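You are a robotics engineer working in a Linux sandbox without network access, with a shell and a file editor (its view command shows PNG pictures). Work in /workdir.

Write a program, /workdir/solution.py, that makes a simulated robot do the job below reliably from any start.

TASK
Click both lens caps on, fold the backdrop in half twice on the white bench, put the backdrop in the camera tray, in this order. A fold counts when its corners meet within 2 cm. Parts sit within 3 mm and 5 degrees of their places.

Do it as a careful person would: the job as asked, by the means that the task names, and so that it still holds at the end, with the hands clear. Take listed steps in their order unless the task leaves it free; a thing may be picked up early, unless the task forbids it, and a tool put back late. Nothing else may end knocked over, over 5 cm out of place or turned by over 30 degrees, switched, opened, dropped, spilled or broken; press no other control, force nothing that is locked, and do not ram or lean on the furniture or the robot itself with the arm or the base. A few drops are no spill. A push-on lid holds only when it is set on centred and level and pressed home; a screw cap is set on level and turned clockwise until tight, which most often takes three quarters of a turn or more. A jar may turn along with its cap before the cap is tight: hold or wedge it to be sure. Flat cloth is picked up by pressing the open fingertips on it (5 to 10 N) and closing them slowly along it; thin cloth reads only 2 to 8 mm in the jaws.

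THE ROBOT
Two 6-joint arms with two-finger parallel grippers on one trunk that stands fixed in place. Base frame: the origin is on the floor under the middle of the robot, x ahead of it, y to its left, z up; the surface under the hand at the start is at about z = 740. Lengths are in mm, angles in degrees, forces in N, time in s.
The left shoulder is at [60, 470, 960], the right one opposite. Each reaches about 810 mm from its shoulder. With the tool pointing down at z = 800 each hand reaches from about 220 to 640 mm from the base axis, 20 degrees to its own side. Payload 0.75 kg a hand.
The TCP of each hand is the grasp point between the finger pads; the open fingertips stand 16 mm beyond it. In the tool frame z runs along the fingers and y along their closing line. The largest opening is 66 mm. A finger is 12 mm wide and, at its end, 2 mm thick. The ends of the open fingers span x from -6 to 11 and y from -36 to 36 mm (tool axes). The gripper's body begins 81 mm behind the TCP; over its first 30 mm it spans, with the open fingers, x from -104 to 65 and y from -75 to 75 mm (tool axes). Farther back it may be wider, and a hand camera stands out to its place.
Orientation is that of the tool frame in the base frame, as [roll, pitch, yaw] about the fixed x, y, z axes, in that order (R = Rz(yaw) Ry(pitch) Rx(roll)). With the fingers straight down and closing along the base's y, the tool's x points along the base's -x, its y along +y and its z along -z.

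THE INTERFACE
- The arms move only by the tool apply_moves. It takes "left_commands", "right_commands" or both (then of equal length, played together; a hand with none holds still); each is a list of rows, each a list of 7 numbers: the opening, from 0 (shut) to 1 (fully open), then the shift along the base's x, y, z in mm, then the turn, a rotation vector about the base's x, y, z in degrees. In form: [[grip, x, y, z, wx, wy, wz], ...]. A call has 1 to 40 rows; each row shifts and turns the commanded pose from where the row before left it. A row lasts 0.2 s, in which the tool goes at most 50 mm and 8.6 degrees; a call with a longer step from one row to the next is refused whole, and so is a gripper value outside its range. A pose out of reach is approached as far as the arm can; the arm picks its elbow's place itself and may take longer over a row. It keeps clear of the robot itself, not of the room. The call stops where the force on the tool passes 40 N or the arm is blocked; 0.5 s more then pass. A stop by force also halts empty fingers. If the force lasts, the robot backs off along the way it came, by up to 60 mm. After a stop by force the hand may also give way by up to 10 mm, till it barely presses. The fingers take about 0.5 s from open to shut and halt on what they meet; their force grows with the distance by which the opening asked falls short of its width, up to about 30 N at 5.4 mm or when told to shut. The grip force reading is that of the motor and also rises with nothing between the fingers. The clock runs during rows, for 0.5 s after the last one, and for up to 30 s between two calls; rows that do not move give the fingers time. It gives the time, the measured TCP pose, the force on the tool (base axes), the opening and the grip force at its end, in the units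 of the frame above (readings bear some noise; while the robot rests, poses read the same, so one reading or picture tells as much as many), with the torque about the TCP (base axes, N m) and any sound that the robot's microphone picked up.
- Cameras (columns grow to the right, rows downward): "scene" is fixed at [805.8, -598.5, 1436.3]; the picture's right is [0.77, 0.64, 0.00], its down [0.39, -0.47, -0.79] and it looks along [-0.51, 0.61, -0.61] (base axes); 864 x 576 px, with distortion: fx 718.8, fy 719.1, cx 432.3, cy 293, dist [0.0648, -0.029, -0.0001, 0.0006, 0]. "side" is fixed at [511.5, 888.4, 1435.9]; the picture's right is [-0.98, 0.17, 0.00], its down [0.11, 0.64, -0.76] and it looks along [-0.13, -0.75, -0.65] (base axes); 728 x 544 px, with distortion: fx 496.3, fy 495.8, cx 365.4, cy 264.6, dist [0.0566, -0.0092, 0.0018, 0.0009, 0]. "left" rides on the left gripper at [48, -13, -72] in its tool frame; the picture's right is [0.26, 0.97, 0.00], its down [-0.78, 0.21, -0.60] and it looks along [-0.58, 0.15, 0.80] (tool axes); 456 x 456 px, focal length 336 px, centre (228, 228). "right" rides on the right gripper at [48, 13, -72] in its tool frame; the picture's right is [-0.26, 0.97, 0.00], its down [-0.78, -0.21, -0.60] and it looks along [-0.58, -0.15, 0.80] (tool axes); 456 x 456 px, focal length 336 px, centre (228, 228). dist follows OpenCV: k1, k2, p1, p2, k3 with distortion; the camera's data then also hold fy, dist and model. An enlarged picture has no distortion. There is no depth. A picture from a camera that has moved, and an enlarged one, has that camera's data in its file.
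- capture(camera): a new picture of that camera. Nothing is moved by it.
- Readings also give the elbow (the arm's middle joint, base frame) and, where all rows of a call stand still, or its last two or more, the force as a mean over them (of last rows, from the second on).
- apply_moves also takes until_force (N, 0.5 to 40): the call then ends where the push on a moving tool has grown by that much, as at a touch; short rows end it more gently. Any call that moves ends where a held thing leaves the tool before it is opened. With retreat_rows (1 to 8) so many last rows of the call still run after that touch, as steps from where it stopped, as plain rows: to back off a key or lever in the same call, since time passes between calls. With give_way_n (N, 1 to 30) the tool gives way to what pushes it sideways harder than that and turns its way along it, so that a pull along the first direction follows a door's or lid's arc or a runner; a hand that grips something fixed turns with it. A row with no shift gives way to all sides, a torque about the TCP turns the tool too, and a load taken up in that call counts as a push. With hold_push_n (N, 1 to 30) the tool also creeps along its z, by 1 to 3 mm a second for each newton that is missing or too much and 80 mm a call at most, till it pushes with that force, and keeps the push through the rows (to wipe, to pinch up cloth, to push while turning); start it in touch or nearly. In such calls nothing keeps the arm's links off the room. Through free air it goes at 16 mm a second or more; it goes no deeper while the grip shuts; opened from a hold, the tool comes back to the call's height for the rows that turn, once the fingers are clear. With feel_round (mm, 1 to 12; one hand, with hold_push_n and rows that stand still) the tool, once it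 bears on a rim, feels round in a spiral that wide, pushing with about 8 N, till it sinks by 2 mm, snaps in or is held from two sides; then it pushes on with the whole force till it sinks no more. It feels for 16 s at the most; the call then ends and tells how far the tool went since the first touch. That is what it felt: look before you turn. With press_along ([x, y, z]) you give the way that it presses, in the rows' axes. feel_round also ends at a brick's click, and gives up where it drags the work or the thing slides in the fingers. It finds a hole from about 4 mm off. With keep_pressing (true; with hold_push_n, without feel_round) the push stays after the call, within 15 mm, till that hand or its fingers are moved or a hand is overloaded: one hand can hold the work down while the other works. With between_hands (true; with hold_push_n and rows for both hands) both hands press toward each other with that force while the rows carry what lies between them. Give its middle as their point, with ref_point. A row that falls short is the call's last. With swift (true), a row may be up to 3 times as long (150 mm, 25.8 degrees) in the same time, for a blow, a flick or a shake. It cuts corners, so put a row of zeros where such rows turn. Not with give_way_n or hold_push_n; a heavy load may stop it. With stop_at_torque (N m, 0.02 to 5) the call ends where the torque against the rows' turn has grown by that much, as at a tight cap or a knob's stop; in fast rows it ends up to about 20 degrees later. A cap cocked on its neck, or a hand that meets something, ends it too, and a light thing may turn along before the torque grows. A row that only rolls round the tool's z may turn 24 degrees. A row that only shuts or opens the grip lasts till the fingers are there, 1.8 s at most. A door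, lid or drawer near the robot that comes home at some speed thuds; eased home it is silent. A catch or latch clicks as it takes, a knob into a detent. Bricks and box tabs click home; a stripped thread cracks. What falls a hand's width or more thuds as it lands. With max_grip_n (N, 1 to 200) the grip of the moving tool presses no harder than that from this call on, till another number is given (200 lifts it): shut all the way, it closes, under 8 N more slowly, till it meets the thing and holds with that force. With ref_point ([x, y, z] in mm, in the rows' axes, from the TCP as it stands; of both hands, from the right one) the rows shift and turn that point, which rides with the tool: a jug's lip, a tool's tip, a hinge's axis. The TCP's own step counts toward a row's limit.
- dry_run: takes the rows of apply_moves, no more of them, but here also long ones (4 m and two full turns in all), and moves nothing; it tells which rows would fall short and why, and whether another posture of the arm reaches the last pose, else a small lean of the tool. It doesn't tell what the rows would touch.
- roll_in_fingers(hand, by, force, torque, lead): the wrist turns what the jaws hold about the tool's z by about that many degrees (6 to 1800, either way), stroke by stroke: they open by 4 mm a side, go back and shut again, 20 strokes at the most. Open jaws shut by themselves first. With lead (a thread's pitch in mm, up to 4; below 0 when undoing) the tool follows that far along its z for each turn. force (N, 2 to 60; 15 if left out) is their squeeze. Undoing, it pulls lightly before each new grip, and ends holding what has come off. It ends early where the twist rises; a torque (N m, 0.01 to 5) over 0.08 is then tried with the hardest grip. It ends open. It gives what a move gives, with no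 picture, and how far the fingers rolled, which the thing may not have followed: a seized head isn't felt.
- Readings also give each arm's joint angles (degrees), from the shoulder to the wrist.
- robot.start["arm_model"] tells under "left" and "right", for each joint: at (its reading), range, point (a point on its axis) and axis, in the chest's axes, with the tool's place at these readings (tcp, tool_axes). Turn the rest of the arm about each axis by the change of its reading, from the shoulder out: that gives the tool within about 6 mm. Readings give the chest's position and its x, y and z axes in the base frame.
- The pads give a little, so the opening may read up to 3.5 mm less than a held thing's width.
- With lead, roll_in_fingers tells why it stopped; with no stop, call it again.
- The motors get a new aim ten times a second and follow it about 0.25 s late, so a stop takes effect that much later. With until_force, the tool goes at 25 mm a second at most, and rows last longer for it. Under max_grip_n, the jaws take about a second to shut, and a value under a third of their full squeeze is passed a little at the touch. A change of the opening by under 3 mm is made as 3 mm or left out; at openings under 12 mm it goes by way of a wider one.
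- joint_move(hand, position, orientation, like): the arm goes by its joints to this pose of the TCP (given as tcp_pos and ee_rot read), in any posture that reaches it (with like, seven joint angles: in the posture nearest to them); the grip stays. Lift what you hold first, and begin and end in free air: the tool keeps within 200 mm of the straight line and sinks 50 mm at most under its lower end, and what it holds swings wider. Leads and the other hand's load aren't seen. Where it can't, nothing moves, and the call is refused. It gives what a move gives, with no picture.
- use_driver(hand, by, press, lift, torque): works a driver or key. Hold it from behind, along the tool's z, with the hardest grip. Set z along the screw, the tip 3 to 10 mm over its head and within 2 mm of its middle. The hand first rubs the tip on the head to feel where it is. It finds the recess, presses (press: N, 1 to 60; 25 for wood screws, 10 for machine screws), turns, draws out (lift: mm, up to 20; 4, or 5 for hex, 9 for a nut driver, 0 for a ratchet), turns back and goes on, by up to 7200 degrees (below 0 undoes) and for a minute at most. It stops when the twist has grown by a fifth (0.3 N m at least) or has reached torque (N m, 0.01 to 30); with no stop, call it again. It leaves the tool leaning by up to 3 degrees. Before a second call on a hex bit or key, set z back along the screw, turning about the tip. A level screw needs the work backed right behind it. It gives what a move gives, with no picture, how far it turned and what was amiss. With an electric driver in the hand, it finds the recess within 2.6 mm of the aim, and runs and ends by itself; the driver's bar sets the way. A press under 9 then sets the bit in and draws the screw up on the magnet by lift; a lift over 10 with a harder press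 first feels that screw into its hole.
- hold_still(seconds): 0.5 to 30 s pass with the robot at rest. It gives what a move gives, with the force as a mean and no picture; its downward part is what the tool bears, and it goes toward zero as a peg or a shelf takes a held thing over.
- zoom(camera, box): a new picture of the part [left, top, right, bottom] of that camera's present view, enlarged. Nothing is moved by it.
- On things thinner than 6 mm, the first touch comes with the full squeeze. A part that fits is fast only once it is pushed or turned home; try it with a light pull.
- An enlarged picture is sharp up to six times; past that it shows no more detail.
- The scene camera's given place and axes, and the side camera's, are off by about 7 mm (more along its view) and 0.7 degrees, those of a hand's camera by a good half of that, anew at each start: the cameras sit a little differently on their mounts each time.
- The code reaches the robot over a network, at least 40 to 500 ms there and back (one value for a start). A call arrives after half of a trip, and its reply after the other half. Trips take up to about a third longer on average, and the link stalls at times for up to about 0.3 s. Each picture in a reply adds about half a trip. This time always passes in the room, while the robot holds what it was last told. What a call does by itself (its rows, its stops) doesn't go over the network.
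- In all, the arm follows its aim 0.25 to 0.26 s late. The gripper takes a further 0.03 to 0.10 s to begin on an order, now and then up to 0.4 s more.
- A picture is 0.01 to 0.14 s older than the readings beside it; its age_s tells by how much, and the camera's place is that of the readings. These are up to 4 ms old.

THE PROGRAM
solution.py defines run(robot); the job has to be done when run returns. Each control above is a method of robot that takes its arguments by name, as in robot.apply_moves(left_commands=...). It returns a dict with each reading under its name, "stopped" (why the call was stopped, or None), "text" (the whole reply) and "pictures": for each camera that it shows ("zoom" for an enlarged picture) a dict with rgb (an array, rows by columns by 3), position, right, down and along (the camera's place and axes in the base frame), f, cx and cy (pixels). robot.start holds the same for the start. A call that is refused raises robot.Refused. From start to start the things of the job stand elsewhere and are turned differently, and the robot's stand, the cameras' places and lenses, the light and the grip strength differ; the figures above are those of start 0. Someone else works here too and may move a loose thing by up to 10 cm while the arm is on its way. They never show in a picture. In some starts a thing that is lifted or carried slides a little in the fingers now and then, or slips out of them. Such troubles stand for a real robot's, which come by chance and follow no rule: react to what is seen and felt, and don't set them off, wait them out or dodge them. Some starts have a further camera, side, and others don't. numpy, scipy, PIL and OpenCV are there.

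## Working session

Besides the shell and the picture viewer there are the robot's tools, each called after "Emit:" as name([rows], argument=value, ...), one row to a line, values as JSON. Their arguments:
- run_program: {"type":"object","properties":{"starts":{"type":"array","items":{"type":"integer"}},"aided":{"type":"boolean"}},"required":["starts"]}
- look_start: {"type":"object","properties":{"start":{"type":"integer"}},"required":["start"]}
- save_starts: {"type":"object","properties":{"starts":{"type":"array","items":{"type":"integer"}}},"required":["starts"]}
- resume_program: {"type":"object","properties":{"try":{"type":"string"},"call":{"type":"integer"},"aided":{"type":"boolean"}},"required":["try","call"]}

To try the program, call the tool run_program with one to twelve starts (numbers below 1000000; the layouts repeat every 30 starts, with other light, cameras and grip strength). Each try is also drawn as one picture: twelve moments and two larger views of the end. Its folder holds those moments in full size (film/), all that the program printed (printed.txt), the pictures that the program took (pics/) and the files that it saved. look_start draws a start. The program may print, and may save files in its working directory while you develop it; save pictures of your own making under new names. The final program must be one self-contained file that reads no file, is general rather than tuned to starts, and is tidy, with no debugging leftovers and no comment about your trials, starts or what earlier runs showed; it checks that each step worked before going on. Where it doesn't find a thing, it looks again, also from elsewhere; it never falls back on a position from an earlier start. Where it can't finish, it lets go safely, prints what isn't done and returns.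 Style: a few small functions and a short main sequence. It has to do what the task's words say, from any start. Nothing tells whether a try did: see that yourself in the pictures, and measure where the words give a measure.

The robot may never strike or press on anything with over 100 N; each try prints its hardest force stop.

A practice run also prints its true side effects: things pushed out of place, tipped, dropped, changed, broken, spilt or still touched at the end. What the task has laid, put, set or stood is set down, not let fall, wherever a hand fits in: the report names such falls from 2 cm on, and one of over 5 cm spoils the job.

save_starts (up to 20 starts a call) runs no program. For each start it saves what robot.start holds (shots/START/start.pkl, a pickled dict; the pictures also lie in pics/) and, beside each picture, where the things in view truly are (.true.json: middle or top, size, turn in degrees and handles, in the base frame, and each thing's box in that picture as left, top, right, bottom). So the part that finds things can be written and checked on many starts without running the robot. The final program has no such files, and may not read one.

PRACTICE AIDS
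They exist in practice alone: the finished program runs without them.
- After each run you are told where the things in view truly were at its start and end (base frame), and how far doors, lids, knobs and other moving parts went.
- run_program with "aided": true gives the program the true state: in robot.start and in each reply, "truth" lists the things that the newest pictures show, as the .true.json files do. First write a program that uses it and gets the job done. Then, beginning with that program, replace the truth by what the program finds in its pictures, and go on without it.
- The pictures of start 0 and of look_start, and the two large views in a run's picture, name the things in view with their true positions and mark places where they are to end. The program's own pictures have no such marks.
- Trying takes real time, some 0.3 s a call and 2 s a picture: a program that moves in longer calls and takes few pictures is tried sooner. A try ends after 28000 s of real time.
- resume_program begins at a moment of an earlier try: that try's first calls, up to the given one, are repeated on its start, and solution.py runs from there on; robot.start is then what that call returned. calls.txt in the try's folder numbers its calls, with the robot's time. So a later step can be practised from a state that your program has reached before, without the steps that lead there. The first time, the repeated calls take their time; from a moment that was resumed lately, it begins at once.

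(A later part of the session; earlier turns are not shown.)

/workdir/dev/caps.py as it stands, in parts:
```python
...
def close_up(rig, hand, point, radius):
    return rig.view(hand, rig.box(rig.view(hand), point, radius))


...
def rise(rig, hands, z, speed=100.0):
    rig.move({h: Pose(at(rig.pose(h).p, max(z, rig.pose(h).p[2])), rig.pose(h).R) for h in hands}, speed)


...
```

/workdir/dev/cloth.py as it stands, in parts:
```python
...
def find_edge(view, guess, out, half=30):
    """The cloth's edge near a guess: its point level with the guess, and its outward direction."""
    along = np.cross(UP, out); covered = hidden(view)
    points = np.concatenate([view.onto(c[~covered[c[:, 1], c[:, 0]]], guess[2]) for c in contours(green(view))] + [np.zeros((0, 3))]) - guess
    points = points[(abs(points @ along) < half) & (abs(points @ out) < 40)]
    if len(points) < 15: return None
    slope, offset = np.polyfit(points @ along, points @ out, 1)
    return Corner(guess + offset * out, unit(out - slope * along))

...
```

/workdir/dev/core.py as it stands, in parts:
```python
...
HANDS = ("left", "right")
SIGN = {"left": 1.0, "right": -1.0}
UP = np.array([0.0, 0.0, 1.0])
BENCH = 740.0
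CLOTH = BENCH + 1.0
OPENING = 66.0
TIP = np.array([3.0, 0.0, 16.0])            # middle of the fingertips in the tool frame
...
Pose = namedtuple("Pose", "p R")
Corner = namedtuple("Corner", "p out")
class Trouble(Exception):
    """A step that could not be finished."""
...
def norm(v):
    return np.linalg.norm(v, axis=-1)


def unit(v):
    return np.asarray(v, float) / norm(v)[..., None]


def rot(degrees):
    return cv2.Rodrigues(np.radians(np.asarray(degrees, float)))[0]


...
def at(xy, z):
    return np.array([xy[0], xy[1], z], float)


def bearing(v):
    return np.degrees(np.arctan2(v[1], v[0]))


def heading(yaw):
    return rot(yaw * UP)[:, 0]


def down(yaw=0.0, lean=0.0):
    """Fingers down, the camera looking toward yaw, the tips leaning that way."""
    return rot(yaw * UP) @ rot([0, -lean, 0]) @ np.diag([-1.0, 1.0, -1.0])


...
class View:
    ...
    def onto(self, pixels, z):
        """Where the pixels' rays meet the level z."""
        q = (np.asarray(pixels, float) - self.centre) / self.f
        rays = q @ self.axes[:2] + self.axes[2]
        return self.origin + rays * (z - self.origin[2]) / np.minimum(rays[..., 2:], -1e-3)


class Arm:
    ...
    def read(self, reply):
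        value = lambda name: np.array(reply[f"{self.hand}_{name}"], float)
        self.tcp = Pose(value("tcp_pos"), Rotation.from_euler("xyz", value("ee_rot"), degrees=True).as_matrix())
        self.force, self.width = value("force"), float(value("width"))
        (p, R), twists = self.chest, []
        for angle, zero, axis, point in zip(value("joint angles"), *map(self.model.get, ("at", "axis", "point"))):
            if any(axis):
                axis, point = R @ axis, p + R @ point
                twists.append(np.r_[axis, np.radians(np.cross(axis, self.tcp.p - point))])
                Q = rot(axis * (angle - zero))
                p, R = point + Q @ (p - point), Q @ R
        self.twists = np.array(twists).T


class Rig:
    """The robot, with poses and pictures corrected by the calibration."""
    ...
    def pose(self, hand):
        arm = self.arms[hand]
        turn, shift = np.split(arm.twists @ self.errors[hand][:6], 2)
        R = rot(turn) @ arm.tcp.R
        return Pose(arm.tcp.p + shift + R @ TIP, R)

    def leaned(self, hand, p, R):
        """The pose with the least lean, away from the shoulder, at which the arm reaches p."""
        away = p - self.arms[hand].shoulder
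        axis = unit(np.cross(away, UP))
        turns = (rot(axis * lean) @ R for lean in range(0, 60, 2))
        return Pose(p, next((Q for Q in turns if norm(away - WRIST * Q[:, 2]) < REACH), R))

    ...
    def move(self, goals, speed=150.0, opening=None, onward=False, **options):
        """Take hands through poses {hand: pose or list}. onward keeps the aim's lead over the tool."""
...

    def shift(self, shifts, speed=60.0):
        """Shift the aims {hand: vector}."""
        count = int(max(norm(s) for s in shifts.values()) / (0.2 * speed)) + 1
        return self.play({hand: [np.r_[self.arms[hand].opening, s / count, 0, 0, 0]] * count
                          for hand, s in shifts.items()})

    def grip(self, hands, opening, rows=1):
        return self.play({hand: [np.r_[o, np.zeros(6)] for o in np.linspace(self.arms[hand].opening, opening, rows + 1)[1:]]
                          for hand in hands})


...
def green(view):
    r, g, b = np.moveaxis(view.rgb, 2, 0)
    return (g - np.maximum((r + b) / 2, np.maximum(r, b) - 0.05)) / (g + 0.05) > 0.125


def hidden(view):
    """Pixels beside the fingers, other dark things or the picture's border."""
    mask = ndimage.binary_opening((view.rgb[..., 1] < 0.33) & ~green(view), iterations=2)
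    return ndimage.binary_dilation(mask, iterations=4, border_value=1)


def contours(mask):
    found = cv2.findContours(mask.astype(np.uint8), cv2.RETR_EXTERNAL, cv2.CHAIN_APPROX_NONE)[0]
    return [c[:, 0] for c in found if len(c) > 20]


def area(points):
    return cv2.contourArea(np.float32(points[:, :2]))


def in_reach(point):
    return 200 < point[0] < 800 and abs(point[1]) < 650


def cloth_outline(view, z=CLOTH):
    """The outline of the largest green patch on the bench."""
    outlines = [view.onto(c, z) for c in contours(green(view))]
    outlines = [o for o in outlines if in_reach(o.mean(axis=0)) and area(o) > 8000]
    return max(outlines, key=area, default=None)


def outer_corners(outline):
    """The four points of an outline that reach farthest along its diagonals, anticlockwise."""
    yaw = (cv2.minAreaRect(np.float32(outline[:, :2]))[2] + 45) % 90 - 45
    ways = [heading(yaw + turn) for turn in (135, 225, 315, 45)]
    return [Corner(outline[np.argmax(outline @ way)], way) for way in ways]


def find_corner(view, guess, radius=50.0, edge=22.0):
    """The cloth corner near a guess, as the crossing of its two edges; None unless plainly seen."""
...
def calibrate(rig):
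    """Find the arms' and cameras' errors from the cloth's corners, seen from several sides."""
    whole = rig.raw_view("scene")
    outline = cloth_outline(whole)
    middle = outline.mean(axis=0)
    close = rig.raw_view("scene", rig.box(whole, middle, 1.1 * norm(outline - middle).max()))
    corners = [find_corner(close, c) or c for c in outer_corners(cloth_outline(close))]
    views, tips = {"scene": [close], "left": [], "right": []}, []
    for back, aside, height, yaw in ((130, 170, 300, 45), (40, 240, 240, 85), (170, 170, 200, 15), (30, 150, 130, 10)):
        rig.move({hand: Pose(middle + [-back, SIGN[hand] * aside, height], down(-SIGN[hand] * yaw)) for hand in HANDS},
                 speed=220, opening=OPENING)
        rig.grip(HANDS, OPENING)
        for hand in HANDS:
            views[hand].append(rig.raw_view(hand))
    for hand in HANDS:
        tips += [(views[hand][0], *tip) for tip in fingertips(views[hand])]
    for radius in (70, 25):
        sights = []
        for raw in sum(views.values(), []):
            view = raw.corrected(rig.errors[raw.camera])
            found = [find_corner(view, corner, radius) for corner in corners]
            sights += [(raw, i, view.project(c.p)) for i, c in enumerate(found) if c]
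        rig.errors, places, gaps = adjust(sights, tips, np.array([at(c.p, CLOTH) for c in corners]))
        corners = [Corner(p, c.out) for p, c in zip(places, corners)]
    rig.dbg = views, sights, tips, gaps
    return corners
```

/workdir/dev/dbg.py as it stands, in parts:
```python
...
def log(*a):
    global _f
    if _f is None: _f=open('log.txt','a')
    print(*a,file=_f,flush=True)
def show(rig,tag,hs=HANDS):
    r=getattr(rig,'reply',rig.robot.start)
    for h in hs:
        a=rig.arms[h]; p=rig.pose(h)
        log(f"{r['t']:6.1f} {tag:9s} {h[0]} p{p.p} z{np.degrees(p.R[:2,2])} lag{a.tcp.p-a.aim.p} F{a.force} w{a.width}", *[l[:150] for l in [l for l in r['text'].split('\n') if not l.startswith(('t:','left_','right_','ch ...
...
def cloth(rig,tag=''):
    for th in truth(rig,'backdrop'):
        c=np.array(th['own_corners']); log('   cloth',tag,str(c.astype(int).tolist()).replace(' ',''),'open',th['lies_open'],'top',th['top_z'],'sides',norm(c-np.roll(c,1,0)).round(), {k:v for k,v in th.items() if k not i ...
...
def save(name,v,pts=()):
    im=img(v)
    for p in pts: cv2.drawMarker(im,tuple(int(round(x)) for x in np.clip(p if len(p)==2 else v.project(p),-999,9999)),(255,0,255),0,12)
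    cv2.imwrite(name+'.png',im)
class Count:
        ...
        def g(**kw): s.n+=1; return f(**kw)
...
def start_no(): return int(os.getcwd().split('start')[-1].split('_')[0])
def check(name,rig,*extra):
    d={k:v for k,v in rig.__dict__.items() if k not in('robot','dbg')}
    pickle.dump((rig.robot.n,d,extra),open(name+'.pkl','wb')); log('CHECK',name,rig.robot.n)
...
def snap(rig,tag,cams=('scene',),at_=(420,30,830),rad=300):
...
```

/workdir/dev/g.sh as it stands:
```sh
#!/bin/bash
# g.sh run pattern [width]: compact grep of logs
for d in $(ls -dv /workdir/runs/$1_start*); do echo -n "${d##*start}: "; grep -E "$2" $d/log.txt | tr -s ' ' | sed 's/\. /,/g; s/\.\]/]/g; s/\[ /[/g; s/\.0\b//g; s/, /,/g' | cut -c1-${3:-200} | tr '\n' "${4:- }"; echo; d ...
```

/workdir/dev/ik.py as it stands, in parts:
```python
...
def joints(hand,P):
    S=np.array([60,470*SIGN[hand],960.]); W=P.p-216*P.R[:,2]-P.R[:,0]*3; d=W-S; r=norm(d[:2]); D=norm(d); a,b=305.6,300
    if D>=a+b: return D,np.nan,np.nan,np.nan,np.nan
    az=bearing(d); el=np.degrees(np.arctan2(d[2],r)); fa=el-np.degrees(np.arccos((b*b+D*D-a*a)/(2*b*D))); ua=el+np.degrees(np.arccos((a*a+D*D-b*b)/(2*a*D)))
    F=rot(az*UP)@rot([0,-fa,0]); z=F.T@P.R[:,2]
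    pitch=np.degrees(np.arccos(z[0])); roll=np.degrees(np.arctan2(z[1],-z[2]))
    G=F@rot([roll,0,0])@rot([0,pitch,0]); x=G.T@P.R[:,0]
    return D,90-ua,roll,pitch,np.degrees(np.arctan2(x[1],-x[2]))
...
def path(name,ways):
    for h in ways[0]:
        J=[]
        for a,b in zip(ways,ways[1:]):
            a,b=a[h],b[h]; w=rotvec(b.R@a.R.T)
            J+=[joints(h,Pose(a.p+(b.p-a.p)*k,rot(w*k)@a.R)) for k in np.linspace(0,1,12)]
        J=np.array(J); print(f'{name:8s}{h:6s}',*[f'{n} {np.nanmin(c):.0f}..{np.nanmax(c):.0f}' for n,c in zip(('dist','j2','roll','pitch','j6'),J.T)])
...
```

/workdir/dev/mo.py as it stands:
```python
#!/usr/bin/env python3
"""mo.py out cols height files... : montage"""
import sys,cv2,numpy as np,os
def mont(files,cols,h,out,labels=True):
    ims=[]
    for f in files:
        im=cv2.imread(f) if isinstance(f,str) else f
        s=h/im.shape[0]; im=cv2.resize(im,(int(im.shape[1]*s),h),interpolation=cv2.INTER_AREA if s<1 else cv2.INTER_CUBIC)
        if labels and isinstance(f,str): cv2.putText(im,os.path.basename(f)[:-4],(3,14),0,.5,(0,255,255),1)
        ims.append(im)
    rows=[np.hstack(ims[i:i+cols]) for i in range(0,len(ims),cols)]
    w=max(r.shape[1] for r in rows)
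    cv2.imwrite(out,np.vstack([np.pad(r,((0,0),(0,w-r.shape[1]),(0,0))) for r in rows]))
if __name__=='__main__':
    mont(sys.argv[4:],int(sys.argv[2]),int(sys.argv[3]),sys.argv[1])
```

View /tmp/a.png

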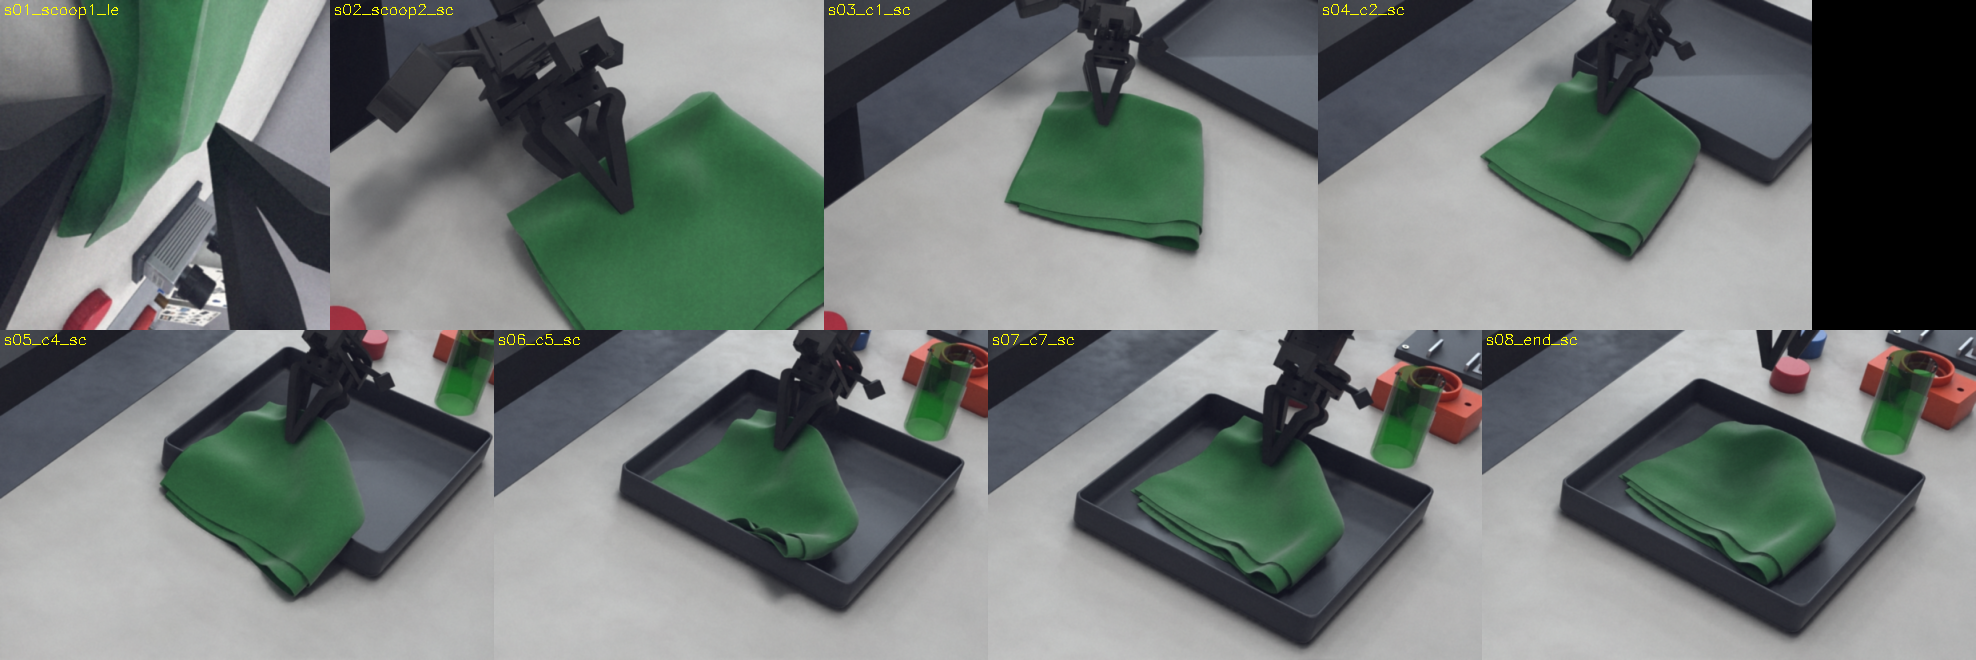

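```bash
cd /workdir
python3 - <<'E'
s=open('dev/core.py').read()
i=s.index('def cloth_outline'); j=s.index('def outer_corners')
s=s[:i]+'''def cloth_outline(views, z=CLOTH):
    """The outline of the largest green patch on the bench, pieced together from the views."""
    plan, origin = np.zeros((1600, 1000), np.uint8), np.array([0, -800])
    for view in views:
        for points in (view.onto(c, z) for c in contours(green(view))):
            if in_reach(points.mean(axis=0)):
                cv2.fillPoly(plan, [np.int32(np.round(points[:, :2] - origin))], 1)
    outline = max((c for c in contours(plan) if area(c) > 8000), key=area, default=None)
    return None if outline is None else np.c_[outline + origin, np.full(len(outline), z)]


'''+s[j:]
s=s.replace("cloth_outline(whole)","cloth_outline([whole])").replace("cloth_outline(close)","cloth_outline([close])")
s=s.replace('''    def shift(self, shifts''','''    def flip_wrist(self, hand, goal):
        """Go to a pose with the forearm rolled half round and the wrist bent the other way."""
        arm, now = self.arms[hand], self.pose(hand)
        like = arm.joints * [1, 1, 1, 1, 1, -1, 1] - [0, 0, 0, 0, 180 * np.sign(arm.joints[4]), 0, 0]
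        arm.aim = Pose(arm.tcp.p + (goal.p - goal.R @ TIP) - (now.p - now.R @ TIP), arm.tcp.R @ now.R.T @ goal.R)
        self.reply = self.robot.joint_move(hand=hand, position=arm.aim.p.tolist(), like=like.tolist(),
                                           orientation=Rotation.from_matrix(arm.aim.R).as_euler("xyz", degrees=True).tolist())
        arm.read(self.reply)

    def shift(self, shifts''')
s=s.replace('''self.force, self.width = value("force"), float(value("width"))''','''self.force, self.width, self.joints = value("force"), float(value("width")), value("joint angles")''')
s=s.replace('''zip(value("joint angles"), *map''','''zip(self.joints, *map''')
open('dev/core.py','w').write(s)
E
cat > dev/fold.py <<'E'
from caps import *
from dbg import log, show, save, snap, cloth, check

WIDTH, DEPTH = 400.0, 338.0     # the backdrop laid out flat
PINCH = 48.0                    # opening from which cloth is pinched
V = dict(d=40, end=575, g=50, high=0, az=-90, speed=60, dy=0, bite=30,
         page=[(.07,0,80,30,72),(.2,10,125,55,86),(.4,25,140,80,95),(.6,35,135,100,95),(.78,42,100,125,78),(.92,16,50,155,62),(1,0,28,160,55)])


def rep(rig, tag):
    T = cloth(rig)
    if T is None: return
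    log('REP', tag, max(norm(a - b) for a in T for b in T).round(), T.mean(0).round(), (T - T.mean(0))[:, :2].round().astype(int).tolist())


def pair(rig, tag):
    T = cloth(rig)
    if T is not None: log('PAIR', tag, T[0] - T[3], T[1] - T[2], [rig.arms[h].width for h in HANDS])


def find_edge(view, guess, out, half=30):
    """The cloth's edge near a guess: its point level with the guess, and its outward direction."""
    along, covered = np.cross(UP, out), hidden(view)
    points = np.concatenate([view.onto(c[~covered[c[:, 1], c[:, 0]]], guess[2]) for c in contours(green(view))]
                            + [np.zeros((0, 3))]) - guess
    points = points[(abs(points @ along) < half) & (abs(points @ out) < 30)]
    if len(points) < 15:
        return None
    slope, offset = np.polyfit(points @ along, points @ out, 1)
    return Corner(guess + offset * out, unit(out - slope * along))


def survey(rig, tag=''):
    """The cloth's outline, seen from above by both hands and by the scene camera."""
    rig.move({h: Pose(np.array([350, SIGN[h] * 170 + 20, BENCH + 250]), down(0, -10)) for h in HANDS}, 200, OPENING)
    views = [rig.view(camera) for camera in HANDS + ("scene",)]
    outline = cloth_outline(views)
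    for v in views: save(f'sv_{tag}_{v.camera}', v, [c.p for c in outer_corners(outline)])
    log('survey', area(outline), [c.p for c in outer_corners(outline)]); cloth(rig)
    return outline


def holds_cloth(rig, hand):
    return rig.arms[hand].width > 1.0 and rig.arms[hand].opening == 0


def shut(rig, hands):
    if not rig.grip(hands, 0, rows=6):
        rig.grip(hands, 0, rows=4)


def touch(rig, goals, opening, depth):
    """Set the open fingertips down at the goals, softly, and lean on them by depth."""
    rig.move({h: Pose(g.p + 25 * UP, g.R) for h, g in goals.items()}, 80, opening)
    for height, speed in ((18, 30), (9, 30), (-depth, 18)):
        rig.move({h: Pose(g.p + height * UP, g.R) for h, g in goals.items()}, speed, onward=True)


def pinch_edges(rig, edges, inset):
    """Pinch up the cloth just inside a point of its edge with each hand, closing along that edge."""
    edges = dict(edges)
    for attempt in range(3):
        grips = lambda: {h: Pose(e.p - (inset + 2 * attempt) * e.out, down(bearing(-e.out))) for h, e in edges.items()}
        rig.move({h: Pose(g.p + 70 * UP, g.R) for h, g in grips().items()}, opening=OPENING)
        for hand, edge in edges.items():
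            seen = find_edge(rig.view(hand), *edge); log('  edge', hand, edge.p, seen and seen.p - edge.p)
            edges[hand] = Corner((seen or edge).p, edge.out)
        touch(rig, grips(), PINCH, 6 + 2 * attempt); show(rig, 'press', list(edges))
        shut(rig, list(edges)); show(rig, 'shut', list(edges))
        rise(rig, list(edges), BENCH + 40, speed=60); show(rig, 'lifted', list(edges))
        edges = {h: e for h, e in edges.items() if not holds_cloth(rig, h)}
        if not edges:
            return
        log('RETRY pinch')
    raise Trouble("the backdrop could not be pinched up")


def near_corners(rig, outline):
    """The cloth's two corners on the robot's side, each seen from close by the hand on its side."""
    corners = dict(zip(HANDS, outer_corners(outline)))
    rig.move({h: Pose(c.p + 100 * UP + 35 * heading(bearing(c.out) - SIGN[h] * 135), down(bearing(c.out) + SIGN[h] * 135))
              for h, c in corners.items()}, opening=OPENING)
    views = {h: rig.view(h) for h in HANDS}
    found = {h: find_corner(views[h], c) or c for h, c in corners.items()}
    for h in HANDS: save(f'near{int(rig.reply["t"])}_{h}', views[h], [found[h].p]); log('  near', h, found[h].p, bearing(found[h].out), found[h] is corners[h])
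    return found


def carry(rig, x, y, z, span, speed, tilts=(0, 0)):
    """Move both hands with the cloth stretched between them."""
    rig.move({h: rig.leaned(h, np.array([x, y + SIGN[h] * span / 2, BENCH + z]), rot([0, -tilt, 0]) @ down(-SIGN[h] * 90))
              for h, tilt in zip(HANDS, tilts)}, speed)
    if not all(holds_cloth(rig, h) for h in HANDS):
        show(rig, 'LOST')
        raise Trouble("the backdrop slipped out of a hand")


def spread_out(rig):
    """Lift the backdrop by its near end till it hangs smooth, and draw it out flat over the bench."""
    corners = near_corners(rig, survey(rig, 'a'))
    d = V['d']
    pinch_edges(rig, {h: Corner(c.p + d * heading(bearing(c.out) - SIGN[h] * 135), heading(bearing(c.out) - SIGN[h] * 45))
                      for h, c in corners.items()}, 14)
    top, span = DEPTH - d + 20, WIDTH - 28
    for x, z, slack, speed in ((430, 220, 50, 150), (400, top + 10, 0, 100), (280, top, 0, 80), (295, top - 20, 0, 60),
                               (390, top - 90, 0, 120), (V['end'] - 60, 80, 0, 120), (V['end'], 32, 0, 60)):
        carry(rig, x, 25, z, span - slack, speed)
    rig.grip(HANDS, 50, rows=2)
    rise(rig, HANDS, BENCH + 150)


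def fold_first(rig):
    """Lift the flat backdrop by its middle line, so that its halves hang together, and lay it down as a strip."""
    outline = survey(rig, 'b')
    corners = near_corners(rig, outline)
    left = unit(corners["left"].p - corners["right"].p)
    pinch_edges(rig, {h: Corner(c.p + DEPTH / 2 * np.cross(left, UP), SIGN[h] * left) for h, c in corners.items()}, 16)
    for x, z, speed, tilts in ((500, 190, 80, (0, 0)), (655, 175, 80, (40, 40)), (640, 155, 40, (45, 35)),
                               (570, 125, 80, (50, 30)), (470, 45, 80, (55, 30)), (445, 25, 80, (55, 30))):
        carry(rig, x, 58, z, WIDTH - 16, speed, tilts); pair(rig, f'lay{x}')


def fold_second(rig):
    """Turn the strip's left half over like a page, by the end of the fold that the left hand still holds."""
    rig.grip(["right"], 30, rows=2)
    rise(rig, ["right"], BENCH + 140)
    rig.move({"right": [Pose(np.array([480, -170, BENCH + 230]), down(70, 5))]}, opening=OPENING)
    views = [rig.view("right"), rig.view("scene")]
    corners = outer_corners(cloth_outline(views, CLOTH + 2))
    ends = [find_corner(close_up(rig, "right", c.p, 45), c, 25) or c for c in corners[2:]]
    save('strip', views[0], [c.p for c in ends]); T = cloth(rig); log('ENDS', [c.p for c in ends], T is not None and T.tolist(), rig.pose('left').p)
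    start, middle = rig.pose("left").p, (ends[0].p[1] + ends[1].p[1]) / 2
    rig.move({"right": rig.leaned("right", np.array([575, -250, BENCH + 150]), down(90, 10))})
    save('k0', close_up(rig, "right", ends[0].p, 60), [ends[0].p])
    for share, ahead, z, roll, tilt in V['page']:
        R = rot(-25 * max(0, 2 * share - 1) * UP) @ rot([0, -tilt, 0]) @ down(-90)
        goal = Pose(np.array([start[0] + ahead, start[1] + share * (2 * (middle - start[1]) + V['dy']), BENCH + z]), rot(roll * R[:, 2]) @ R)
        rig.move({"left": goal}, speed=100); show(rig, 'page', ['left']); log('   off', rig.pose('left').p - goal.p)
        if share > .9: rep(rig, f'page{share}'); save(f'k{int(share * 100)}', close_up(rig, "right", ends[0].p, 60), [] if T is None else cloth(rig))
        elif share > .5: snap(rig, 'page', ('scene',), (520, 20, 790), 200)
    rig.grip(["left"], 18, rows=3)
    p, R = rig.pose("left")
    rig.move({"left": [Pose(p - 55 * R[:, 2], R), Pose(p - 55 * R[:, 2] + 90 * UP, R)]}, speed=80)
    rep(rig, 'folded'); save('k_rel', close_up(rig, "right", ends[0].p, 60))


def tilted(yaw, tilt):
    return rot(yaw * UP) @ rot([0, -tilt, 0]) @ down(-90)


def stow(rig):
    rig.flip_wrist("left", Pose(np.array([420, 80, BENCH + 160]), tilted(-5, 55)))
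    rig.move({"right": Pose(np.array([460, -170, BENCH + 230]), down(50))})
    views = [rig.view(c) for c in HANDS + ("scene",)]
    corners = outer_corners(cloth_outline(views, BENCH + 6))
    along = unit(corners[0].p - corners[1].p)
    guess = Corner(corners[1].p + V['g'] * along, np.cross(UP, along))
    edge = find_edge(views[1], *guess) or guess
    save('packet', views[1], [c.p for c in corners] + [edge.p]); log('packet', [c.p for c in corners], edge, bearing(-guess.out))
    rig.move({"right": Pose(np.array([330, -300, BENCH + 250]), down())})
    yaw, skew = bearing(-guess.out) - 10, -10
    R = tilted(yaw, 55)
    goal = Pose(at(edge.p - 25 * heading(yaw), BENCH) + 24 * R[:, 1] * np.sign(R[2, 1]), R)
    rig.move({"left": Pose(goal.p + 70 * UP, R)}, opening=44)
    touch(rig, {"left": goal}, 44, 2); show(rig, 'down', ['left'])
    rig.shift({"left": (33 + V['bite']) * heading(yaw)}, speed=30); show(rig, 'slid', ['left'])
    shut(rig, ["left"]); show(rig, 'shut', ['left']); rep(rig, 'shut')
    x, high, az = 365 + V['g'], V['high'], V['az'] + skew
    for k, (x, y, z, tilt, yaw) in enumerate([(440, 30, 40, 55, -30), (415, 130, 55 + high / 2, 55, -62), (x, 200, 65 + high, 50, az + 10), (x, 270, 68 + high, 45, az), (x, 340, 62 + high, 45, az),
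                                              (x, 400, 50 + high * .6, 45, az), (x, 440, 40, 40, az), (x, 470, 28, 35, az)]):
        rig.move({"left": Pose(np.array([x, y, BENCH + z]), tilted(yaw, tilt))}, V['speed']); show(rig, 'carry', ['left'])
        if k in (2, 4, 5, 7): rep(rig, f'c{k}')
        if k in (3, 4, 5): snap(rig, f'c{k}', ('scene',), (465, y - 70, 770), 170)
    rig.grip(["left"], 50, rows=3)
    p, R = rig.pose("left").p, tilted(az, 15)
    rig.move({"left": [Pose(p, R), Pose(p + 130 * UP, R)]}, 60, 60); rep(rig, 'end'); snap(rig, 'end', ('scene',), (465, 405, 750), 170)
E
cat > solution.py <<'E'
import sys; sys.path.insert(0,'/workdir/dev')
from dbg import *
from fold import *
VAR={2:dict(g=35),4:dict(g=55),7:dict(g=75),10:dict(g=100,high=50),13:dict(g=55,high=50),17:dict(g=75,high=50),18:dict(g=55,speed=150),20:dict(g=75,bite=45,az=-80)}
def run(robot):
    V.update(VAR[start_no()]); log(V)
    rig=Rig(Count(robot)); calibrate(rig)
    try:
        spread_out(rig); check('flat',rig)
        fold_first(rig); check('lay1',rig)
        fold_second(rig); check('page',rig)
        stow(rig)
    except Trouble as e: log('TROUBLE',e); snap(rig,'trouble')
E
python3 -c "import solution"
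```

```text
(no output)
```

Emit:
run_program(starts=[2,4,7,10,13,17,18,20], aided=true)

```text
start 2: the program ran to its end; ended at 163 s after 123 calls; force stops 0; side effects: none; picture: runs/030_start2/film.png
truly, at the start (base frame, mm): lens cap middle [368.0, -241.0, 747.0], turned -97.0 degrees; lens cap middle [296.0, -319.0, 747.0], turned -55.0 degrees; backdrop middle [495.0, 29.0, 751.0], its own corners [[350.0, 154.0, 741.0], [403.0, -125.0, 741.0], [639.0, -96.0, 741.0], [592.0, 188.0, 741.0]], 53% lying open; white bench top [595.0, 470.0, 740.0], turned -90.0 degrees; backdrop tray top [465.0, 405.0, 744.0], turned -90.0 degrees; camera tray middle [465.0, 405.0, 757.0], turned -90.0 degrees
truly, at the end (base frame, mm): lens cap middle [368.0, -241.0, 747.0], turned -97.0 degrees; lens cap middle [296.0, -319.0, 747.0], turned -55.0 degrees; backdrop middle [444.0, 381.0, 751.0], its own corners [[340.0, 347.0, 786.0], [340.0, 349.0, 772.0], [339.0, 355.0, 779.0], [510.0, 391.0, 767.0]], 26% lying open; white bench top [595.0, 470.0, 740.0], turned -90.0 degrees; backdrop tray top [465.0, 405.0, 744.0], turned -90.0 degrees; camera tray middle [465.0, 405.0, 757.0], turned -90.0 degrees; stack tube middle [525.0, 610.0, 790.0], turned -90.0 degrees; test slug middle [395.0, 640.0, 752.0], turned -90.0 degrees; test slug middle [375.0, 720.0, 752.0], turned -90.0 degrees; tube bridge middle [515.0, 710.0, 763.0], turned -95.0 degrees; clamp nut middle [355.0, 820.0, 755.0], turned -90.0 degrees; clamp nut middle [355.0, 890.0, 755.0], turned -90.0 degrees

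start 4: the program ran to its end; ended at 193 s after 130 calls; force stops 0; side effects: none; picture: runs/030_start4/film.png
truly, at the start (base frame, mm): lens cap middle [350.0, -252.0, 747.0], turned -69.0 degrees; lens cap middle [290.0, -349.0, 747.0], turned -94.0 degrees; backdrop middle [495.0, 29.0, 751.0], its own corners [[350.0, 154.0, 741.0], [403.0, -125.0, 741.0], [639.0, -96.0, 741.0], [592.0, 188.0, 741.0]], 53% lying open; white bench top [595.0, 470.0, 740.0], turned -90.0 degrees; backdrop tray top [465.0, 405.0, 744.0], turned -90.0 degrees; camera tray middle [465.0, 405.0, 757.0], turned -90.0 degrees
truly, at the end (base frame, mm): lens cap middle [350.0, -252.0, 747.0], turned -69.0 degrees; lens cap middle [290.0, -349.0, 747.0], turned -94.0 degrees; backdrop middle [457.0, 406.0, 756.0], its own corners [[341.0, 392.0, 747.0], [406.0, 497.0, 759.0], [339.0, 344.0, 745.0], [496.0, 428.0, 790.0]], 25% lying open; white bench top [595.0, 470.0, 740.0], turned -90.0 degrees; backdrop tray top [465.0, 405.0, 744.0], turned -90.0 degrees; camera tray middle [465.0, 405.0, 757.0], turned -90.0 degrees; stack tube middle [525.0, 610.0, 790.0], turned -90.0 degrees; test slug middle [395.0, 640.0, 752.0], turned -90.0 degrees; test slug middle [375.0, 720.0, 752.0], turned -90.0 degrees; tube bridge middle [515.0, 710.0, 763.0], turned -95.0 degrees; clamp nut middle [355.0, 820.0, 755.0], turned -90.0 degrees; clamp nut middle [355.0, 890.0, 755.0], turned -90.0 degrees

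start 7: the program ran to its end; ended at 188 s after 122 calls; force stops 0; side effects: none; picture: runs/030_start7/film.png
truly, at the start (base frame, mm): lens cap middle [380.0, -228.0, 747.0], turned -55.0 degrees; lens cap middle [288.0, -302.0, 747.0], turned -90.0 degrees; backdrop middle [495.0, 29.0, 751.0], its own corners [[350.0, 154.0, 741.0], [403.0, -125.0, 741.0], [639.0, -96.0, 741.0], [592.0, 188.0, 741.0]], 53% lying open; white bench top [595.0, 470.0, 740.0], turned -90.0 degrees; backdrop tray top [465.0, 405.0, 744.0], turned -90.0 degrees; camera tray middle [465.0, 405.0, 757.0], turned -90.0 degrees
truly, at the end (base frame, mm): lens cap middle [380.0, -228.0, 747.0], turned -55.0 degrees; lens cap middle [288.0, -302.0, 747.0], turned -90.0 degrees; backdrop middle [471.0, 414.0, 753.0], its own corners [[358.0, 361.0, 748.0], [372.0, 353.0, 748.0], [361.0, 354.0, 745.0], [528.0, 436.0, 790.0]], 23% lying open; white bench top [595.0, 470.0, 740.0], turned -90.0 degrees; backdrop tray top [465.0, 405.0, 744.0], turned -90.0 degrees; camera tray middle [465.0, 405.0, 757.0], turned -90.0 degrees; stack tube middle [525.0, 610.0, 790.0], turned -90.0 degrees; test slug middle [395.0, 640.0, 752.0], turned -90.0 degrees; tube bridge middle [515.0, 710.0, 763.0], turned -95.0 degrees; test slug middle [375.0, 720.0, 752.0], turned -90.0 degrees; clamp nut middle [355.0, 820.0, 755.0], turned -90.0 degrees

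start 10: the program ran to its end; ended at 197 s after 122 calls; force stops 0; side effects: none; picture: runs/030_start10/film.png
truly, at the start (base frame, mm): lens cap middle [332.0, -256.0, 747.0], turned -95.0 degrees; lens cap middle [372.0, -370.0, 747.0], turned -89.0 degrees; backdrop middle [495.0, 29.0, 751.0], its own corners [[350.0, 154.0, 741.0], [403.0, -125.0, 741.0], [639.0, -96.0, 741.0], [592.0, 188.0, 741.0]], 53% lying open; white bench top [595.0, 470.0, 740.0], turned -90.0 degrees; backdrop tray top [465.0, 405.0, 744.0], turned -90.0 degrees
truly, at the end (base frame, mm): lens cap middle [332.0, -256.0, 747.0], turned -95.0 degrees; lens cap middle [372.0, -370.0, 747.0], turned -89.0 degrees; backdrop middle [465.0, 416.0, 751.0], its own corners [[360.0, 330.0, 749.0], [371.0, 339.0, 747.0], [358.0, 340.0, 745.0], [517.0, 440.0, 761.0]], 26% lying open; white bench top [595.0, 470.0, 740.0], turned -90.0 degrees; backdrop tray top [465.0, 405.0, 744.0], turned -90.0 degrees; camera tray middle [465.0, 405.0, 757.0], turned -90.0 degrees; stack tube middle [525.0, 610.0, 790.0], turned -90.0 degrees; test slug middle [395.0, 640.0, 752.0], turned -90.0 degrees; tube bridge middle [515.0, 710.0, 763.0], turned -95.0 degrees; test slug middle [375.0, 720.0, 752.0], turned -90.0 degrees; clamp nut middle [355.0, 820.0, 755.0], turned -90.0 degrees

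start 13: the program ran to its end; ended at 152 s after 122 calls; force stops 0; side effects: none; picture: runs/030_start13/film.png
truly, at the start (base frame, mm): lens cap middle [357.0, -236.0, 747.0], turned -69.0 degrees; lens cap middle [336.0, -313.0, 747.0], turned -108.0 degrees; backdrop middle [495.0, 29.0, 751.0], its own corners [[350.0, 154.0, 741.0], [403.0, -125.0, 741.0], [639.0, -96.0, 741.0], [592.0, 188.0, 741.0]], 53% lying open; white bench top [595.0, 470.0, 740.0], turned -90.0 degrees; backdrop tray top [465.0, 405.0, 744.0], turned -90.0 degrees; camera tray middle [465.0, 405.0, 757.0], turned -90.0 degrees
truly, at the end (base frame, mm): lens cap middle [357.0, -236.0, 747.0], turned -69.0 degrees; lens cap middle [336.0, -313.0, 747.0], turned -108.0 degrees; backdrop middle [455.0, 412.0, 754.0], its own corners [[344.0, 351.0, 745.0], [367.0, 348.0, 748.0], [352.0, 349.0, 745.0], [519.0, 443.0, 772.0]], 22% lying open; white bench top [595.0, 470.0, 740.0], turned -90.0 degrees; backdrop tray top [465.0, 405.0, 744.0], turned -90.0 degrees; camera tray middle [465.0, 405.0, 757.0], turned -90.0 degrees; stack tube middle [525.0, 610.0, 790.0], turned -90.0 degrees; test slug middle [395.0, 640.0, 752.0], turned -90.0 degrees; test slug middle [375.0, 720.0, 752.0], turned -90.0 degrees; tube bridge middle [515.0, 710.0, 763.0], turned -95.0 degrees; clamp nut middle [355.0, 820.0, 755.0], turned -90.0 degrees; clamp nut middle [355.0, 890.0, 755.0], turned -90.0 degrees

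start 17: the program ran to its end; ended at 184 s after 122 calls; force stops 0; side effects: none; picture: runs/030_start17/film.png
truly, at the start (base frame, mm): lens cap middle [319.0, -245.0, 747.0], turned -89.0 degrees; lens cap middle [333.0, -362.0, 747.0], turned -90.0 degrees; backdrop middle [495.0, 29.0, 751.0], its own corners [[350.0, 154.0, 741.0], [403.0, -125.0, 741.0], [639.0, -96.0, 741.0], [592.0, 188.0, 741.0]], 53% lying open; white bench top [595.0, 470.0, 740.0], turned -90.0 degrees; backdrop tray top [465.0, 405.0, 744.0], turned -90.0 degrees; camera tray middle [465.0, 405.0, 757.0], turned -90.0 degrees
truly, at the end (base frame, mm): lens cap middle [319.0, -245.0, 747.0], turned -89.0 degrees; lens cap middle [333.0, -362.0, 747.0], turned -90.0 degrees; backdrop middle [472.0, 413.0, 754.0], its own corners [[357.0, 361.0, 749.0], [369.0, 362.0, 747.0], [357.0, 365.0, 745.0], [552.0, 440.0, 769.0]], 24% lying open; white bench top [595.0, 470.0, 740.0], turned -90.0 degrees; backdrop tray top [465.0, 405.0, 744.0], turned -90.0 degrees; camera tray middle [465.0, 405.0, 757.0], turned -90.0 degrees; stack tube middle [525.0, 610.0, 790.0], turned -90.0 degrees; test slug middle [395.0, 640.0, 752.0], turned -90.0 degrees; tube bridge middle [515.0, 710.0, 763.0], turned -95.0 degrees; test slug middle [375.0, 720.0, 752.0], turned -90.0 degrees; clamp nut middle [355.0, 820.0, 755.0], turned -90.0 degrees

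start 18: the program ran to its end; ended at 158 s after 123 calls; force stops 0; side effects: none; picture: runs/030_start18/film.png
truly, at the start (base frame, mm): lens cap middle [309.0, -250.0, 747.0], turned -61.0 degrees; lens cap middle [469.0, -375.0, 747.0], turned -87.0 degrees; backdrop middle [495.0, 29.0, 751.0], its own corners [[350.0, 154.0, 741.0], [403.0, -125.0, 741.0], [639.0, -96.0, 741.0], [592.0, 188.0, 741.0]], 53% lying open; white bench top [595.0, 470.0, 740.0], turned -90.0 degrees; backdrop tray top [465.0, 405.0, 744.0], turned -90.0 degrees; camera tray middle [465.0, 405.0, 757.0], turned -90.0 degrees
truly, at the end (base frame, mm): lens cap middle [309.0, -250.0, 747.0], turned -61.0 degrees; lens cap middle [469.0, -375.0, 747.0], turned -87.0 degrees; backdrop middle [452.0, 393.0, 750.0], its own corners [[339.0, 339.0, 750.0], [339.0, 366.0, 754.0], [339.0, 318.0, 754.0], [522.0, 415.0, 765.0]], 28% lying open; white bench top [595.0, 470.0, 740.0], turned -90.0 degrees; backdrop tray top [465.0, 405.0, 744.0], turned -90.0 degrees; camera tray middle [465.0, 405.0, 757.0], turned -90.0 degrees; stack tube middle [525.0, 610.0, 790.0], turned -90.0 degrees; test slug middle [395.0, 640.0, 752.0], turned -90.0 degrees; test slug middle [375.0, 720.0, 752.0], turned -90.0 degrees; tube bridge middle [515.0, 710.0, 763.0], turned -95.0 degrees; clamp nut middle [355.0, 820.0, 755.0], turned -90.0 degrees; clamp nut middle [355.0, 890.0, 755.0], turned -90.0 degrees

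start 20: the program ran to its end; ended at 166 s after 122 calls; force stops 0; side effects: none; picture: runs/030_start20/film.png
truly, at the start (base frame, mm): lens cap middle [294.0, -271.0, 747.0], turned -56.0 degrees; lens cap middle [353.0, -358.0, 747.0], turned -69.0 degrees; backdrop middle [495.0, 29.0, 751.0], its own corners [[350.0, 154.0, 741.0], [403.0, -125.0, 741.0], [639.0, -96.0, 741.0], [592.0, 188.0, 741.0]], 53% lying open; white bench top [595.0, 470.0, 740.0], turned -90.0 degrees; backdrop tray top [465.0, 405.0, 744.0], turned -90.0 degrees
truly, at the end (base frame, mm): lens cap middle [294.0, -271.0, 747.0], turned -56.0 degrees; lens cap middle [353.0, -358.0, 747.0], turned -69.0 degrees; backdrop middle [457.0, 436.0, 753.0], its own corners [[347.0, 362.0, 746.0], [368.0, 363.0, 747.0], [357.0, 366.0, 745.0], [507.0, 486.0, 776.0]], 23% lying open; white bench top [595.0, 470.0, 740.0], turned -90.0 degrees; backdrop tray top [465.0, 405.0, 744.0], turned -90.0 degrees; camera tray middle [465.0, 405.0, 757.0], turned -90.0 degrees; stack tube middle [525.0, 610.0, 790.0], turned -90.0 degrees; test slug middle [395.0, 640.0, 752.0], turned -90.0 degrees; test slug middle [375.0, 720.0, 752.0], turned -90.0 degrees; tube bridge middle [515.0, 710.0, 763.0], turned -95.0 degrees; clamp nut middle [355.0, 820.0, 755.0], turned -90.0 degrees; clamp nut middle [355.0, 890.0, 755.0], turned -90.0 degrees
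```

```bash
cd /workdir; dev/g.sh 030 '^PAIR lay(655|445)|^REP (page1|folded|c2|c4|c5|end)|RETRY' 70; python3 dev/mo.py /tmp/a.png 8 240 $(for s in 2 4 7 13; do ls runs/030_start$s/{sv_b_scene,strip,s01*,s02*,k92,k100,s04*,s06*}.png; done | xargs -n8 | while read l; do echo $l; done)
```

```text
2: PAIR lay655 [31,12,16] [31,15,12] [2.4,2.7] PAIR lay445 [1,12,1] [6,16,8] [2.4,2.7] REP page1 206 [550,-92,748] [[36,-40],[30,-34],[24,-48],[-90,122]] REP folded 205 [546,-93,747] [[34,-41],[30,-35],[22,-49],[-86,124]] REP c2 207 [402,104,748] [[-38,-37],[-32,-31],[-48,-27],[118,95]] REP c4 201 [354,246,761] [[-50,-6],[-41,-4],[-52,6],[142,6]] REP c5 202 [362,299,782] [[-52,-12],[-42,-11],[-54,-3],[146,26]] REP end 177 [382,360,776] [[-42,-14],[-42,-12],[-43,-6],[128,30]] 
4: RETRY pinch PAIR lay655 [31,10,82] [-24,32,161] [2.5,3] PAIR lay445 [-71,13,2] [-161,29,32] [2.5,3] REP page1 194 [499,-87,748] [[29,-52],[-83,-13],[85,-44],[-31,109]] REP folded 192 [490,-85,748] [[27,-55],[-84,-5],[80,-50],[-24,109]] REP c2 196 [424,156,767] [[-39,-48],[-32,62],[-14,-90],[84,76]] REP c4 180 [388,292,790] [[-49,-19],[13,73],[-55,-47],[90,-8]] REP c5 189 [398,350,773] [[-53,-19],[2,73],[-55,-67],[106,13]] REP end 184 [396,415,760] [[-54,-23],[10,82],[-56,-71],[100,13]] 
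7: PAIR lay655 [10,17,15] [15,13,5] [2.5,2.5] PAIR lay445 [-1,12,1] [7,14,4] [2.5,2.4] REP page1 195 [551,-96,747] [[26,-44],[32,-30],[26,-44],[-83,118]] REP folded 196 [544,-97,746] [[23,-46],[30,-32],[24,-45],[-78,122]] REP c2 194 [429,119,752] [[-37,-33],[-23,-37],[-37,-33],[96,104]] REP c4 200 [404,266,764] [[-47,-17],[-35,-21],[-48,-11],[131,49]] REP c5 199 [404,314,759] [[-48,-15],[-34,-23],[-46,-20],[130,59]] REP end 191 [405,376,758] [[-47,-15],[-33,-23],[-44,-22],[123,60]] 
10: PAIR lay655 [23,24,17] [26,11,6] [2.3,2.3] PAIR lay445 [1,15,0] [8,17,6] [2.3,2.3] REP page1 194 [546,-89,746] [[34,-41],[26,-30],[20,-45],[-80,116]] REP folded 193 [543,-90,746] [[33,-41],[26,-30],[18,-45],[-78,117]] REP c2 183 [412,156,766] [[-38,-24],[-24,-18],[-38,-8],[100,48]] REP c4 192 [403,272,779] [[-40,-25],[-28,-17],[-45,-11],[114,53]] REP c5 185 [401,322,761] [[-41,-26],[-29,-18],[-42,-14],[113,60]] REP end 192 [402,362,750] [[-42,-32],[-30,-23],[-44,-22],[116,78]] 
13: PAIR lay655 [19,21,13] [22,13,6] [2.2,2.2] PAIR lay445 [5,15,0] [5,15,4] [2.2,2.2] REP page1 199 [542,-91,745] [[28,-48],[31,-26],[26,-41],[-84,116]] REP folded 199 [540,-91,745] [[27,-49],[31,-27],[26,-41],[-83,117]] REP c2 170 [393,158,754] [[-39,-23],[-19,-29],[-33,-23],[90,75]] REP c4 192 [394,277,769] [[-48,-19],[-26,-21],[-44,-18],[118,57]] REP c5 199 [399,330,759] [[-48,-23],[-26,-26],[-43,-23],[118,73]] REP end 200 [396,373,752] [[-52,-22],[-28,-25],[-44,-24],[124,70]] 
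17: PAIR lay655 [20,18,14] [25,13,7] [2.3,2.3] PAIR lay445 [6,12,1] [7,15,3] [2.3,2.3] REP page1 210 [551,-82,746] [[33,-44],[33,-34],[27,-48],[-92,124]] REP folded 210 [542,-84,746] [[30,-46],[30,-35],[24,-49],[-84,130]] REP c2 160 [423,176,757] [[-31,-24],[-20,-26],[-35,-17],[87,67]] REP c4 193 [415,284,776] [[-43,-26],[-29,-24],[-45,-20],[118,70]] REP c5 193 [411,338,756] [[-45,-24],[-34,-20],[-48,-14],[126,58]] REP end 211 [409,382,752] [[-52,-21],[-40,-20],[-52,-17],[143,58]] 
18: PAIR lay655 [19,-2,13] [8,0,41] [2.3,2.3] PAIR lay445 [-2,-4,2] [-25,0,4] [2.3,2.3] REP page1 214 [553,-83,748] [[39,-36],[15,-44],[41,-43],[-94,122]] REP folded 214 [548,-84,748] [[36,-38],[12,-44],[42,-43],[-90,125]] REP c2 216 [428,101,748] [[-27,-44],[-40,-21],[-30,-54],[98,119]] REP c4 207 [372,243,765] [[-44,-8],[-40,7],[-52,-26],[137,27]] REP c5 204 [380,312,779] [[-46,-15],[-42,9],[-52,-31],[140,36]] REP end 207 [385,360,756] [[-46,-20],[-46,6],[-46,-42],[137,56]] 
20: PAIR lay655 [6,16,11] [21,11,7] [2.4,2.4] PAIR lay445 [5,10,1] [6,14,6] [2.4,2.4] REP page1 200 [544,-88,745] [[32,-47],[30,-26],[24,-38],[-88,112]] REP folded 200 [534,-89,745] [[29,-50],[29,-28],[22,-40],[-79,118]] REP c2 199 [406,133,752] [[-38,-40],[-18,-36],[-33,-31],[89,108]] REP c4 201 [396,277,775] [[-49,-26],[-27,-26],[-41,-20],[116,73]] REP c5 203 [401,330,761] [[-47,-29],[-27,-27],[-39,-24],[112,81]] REP end 205 [395,394,754] [[-48,-32],[-27,-31],[-38,-28],[112,92]] 
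```

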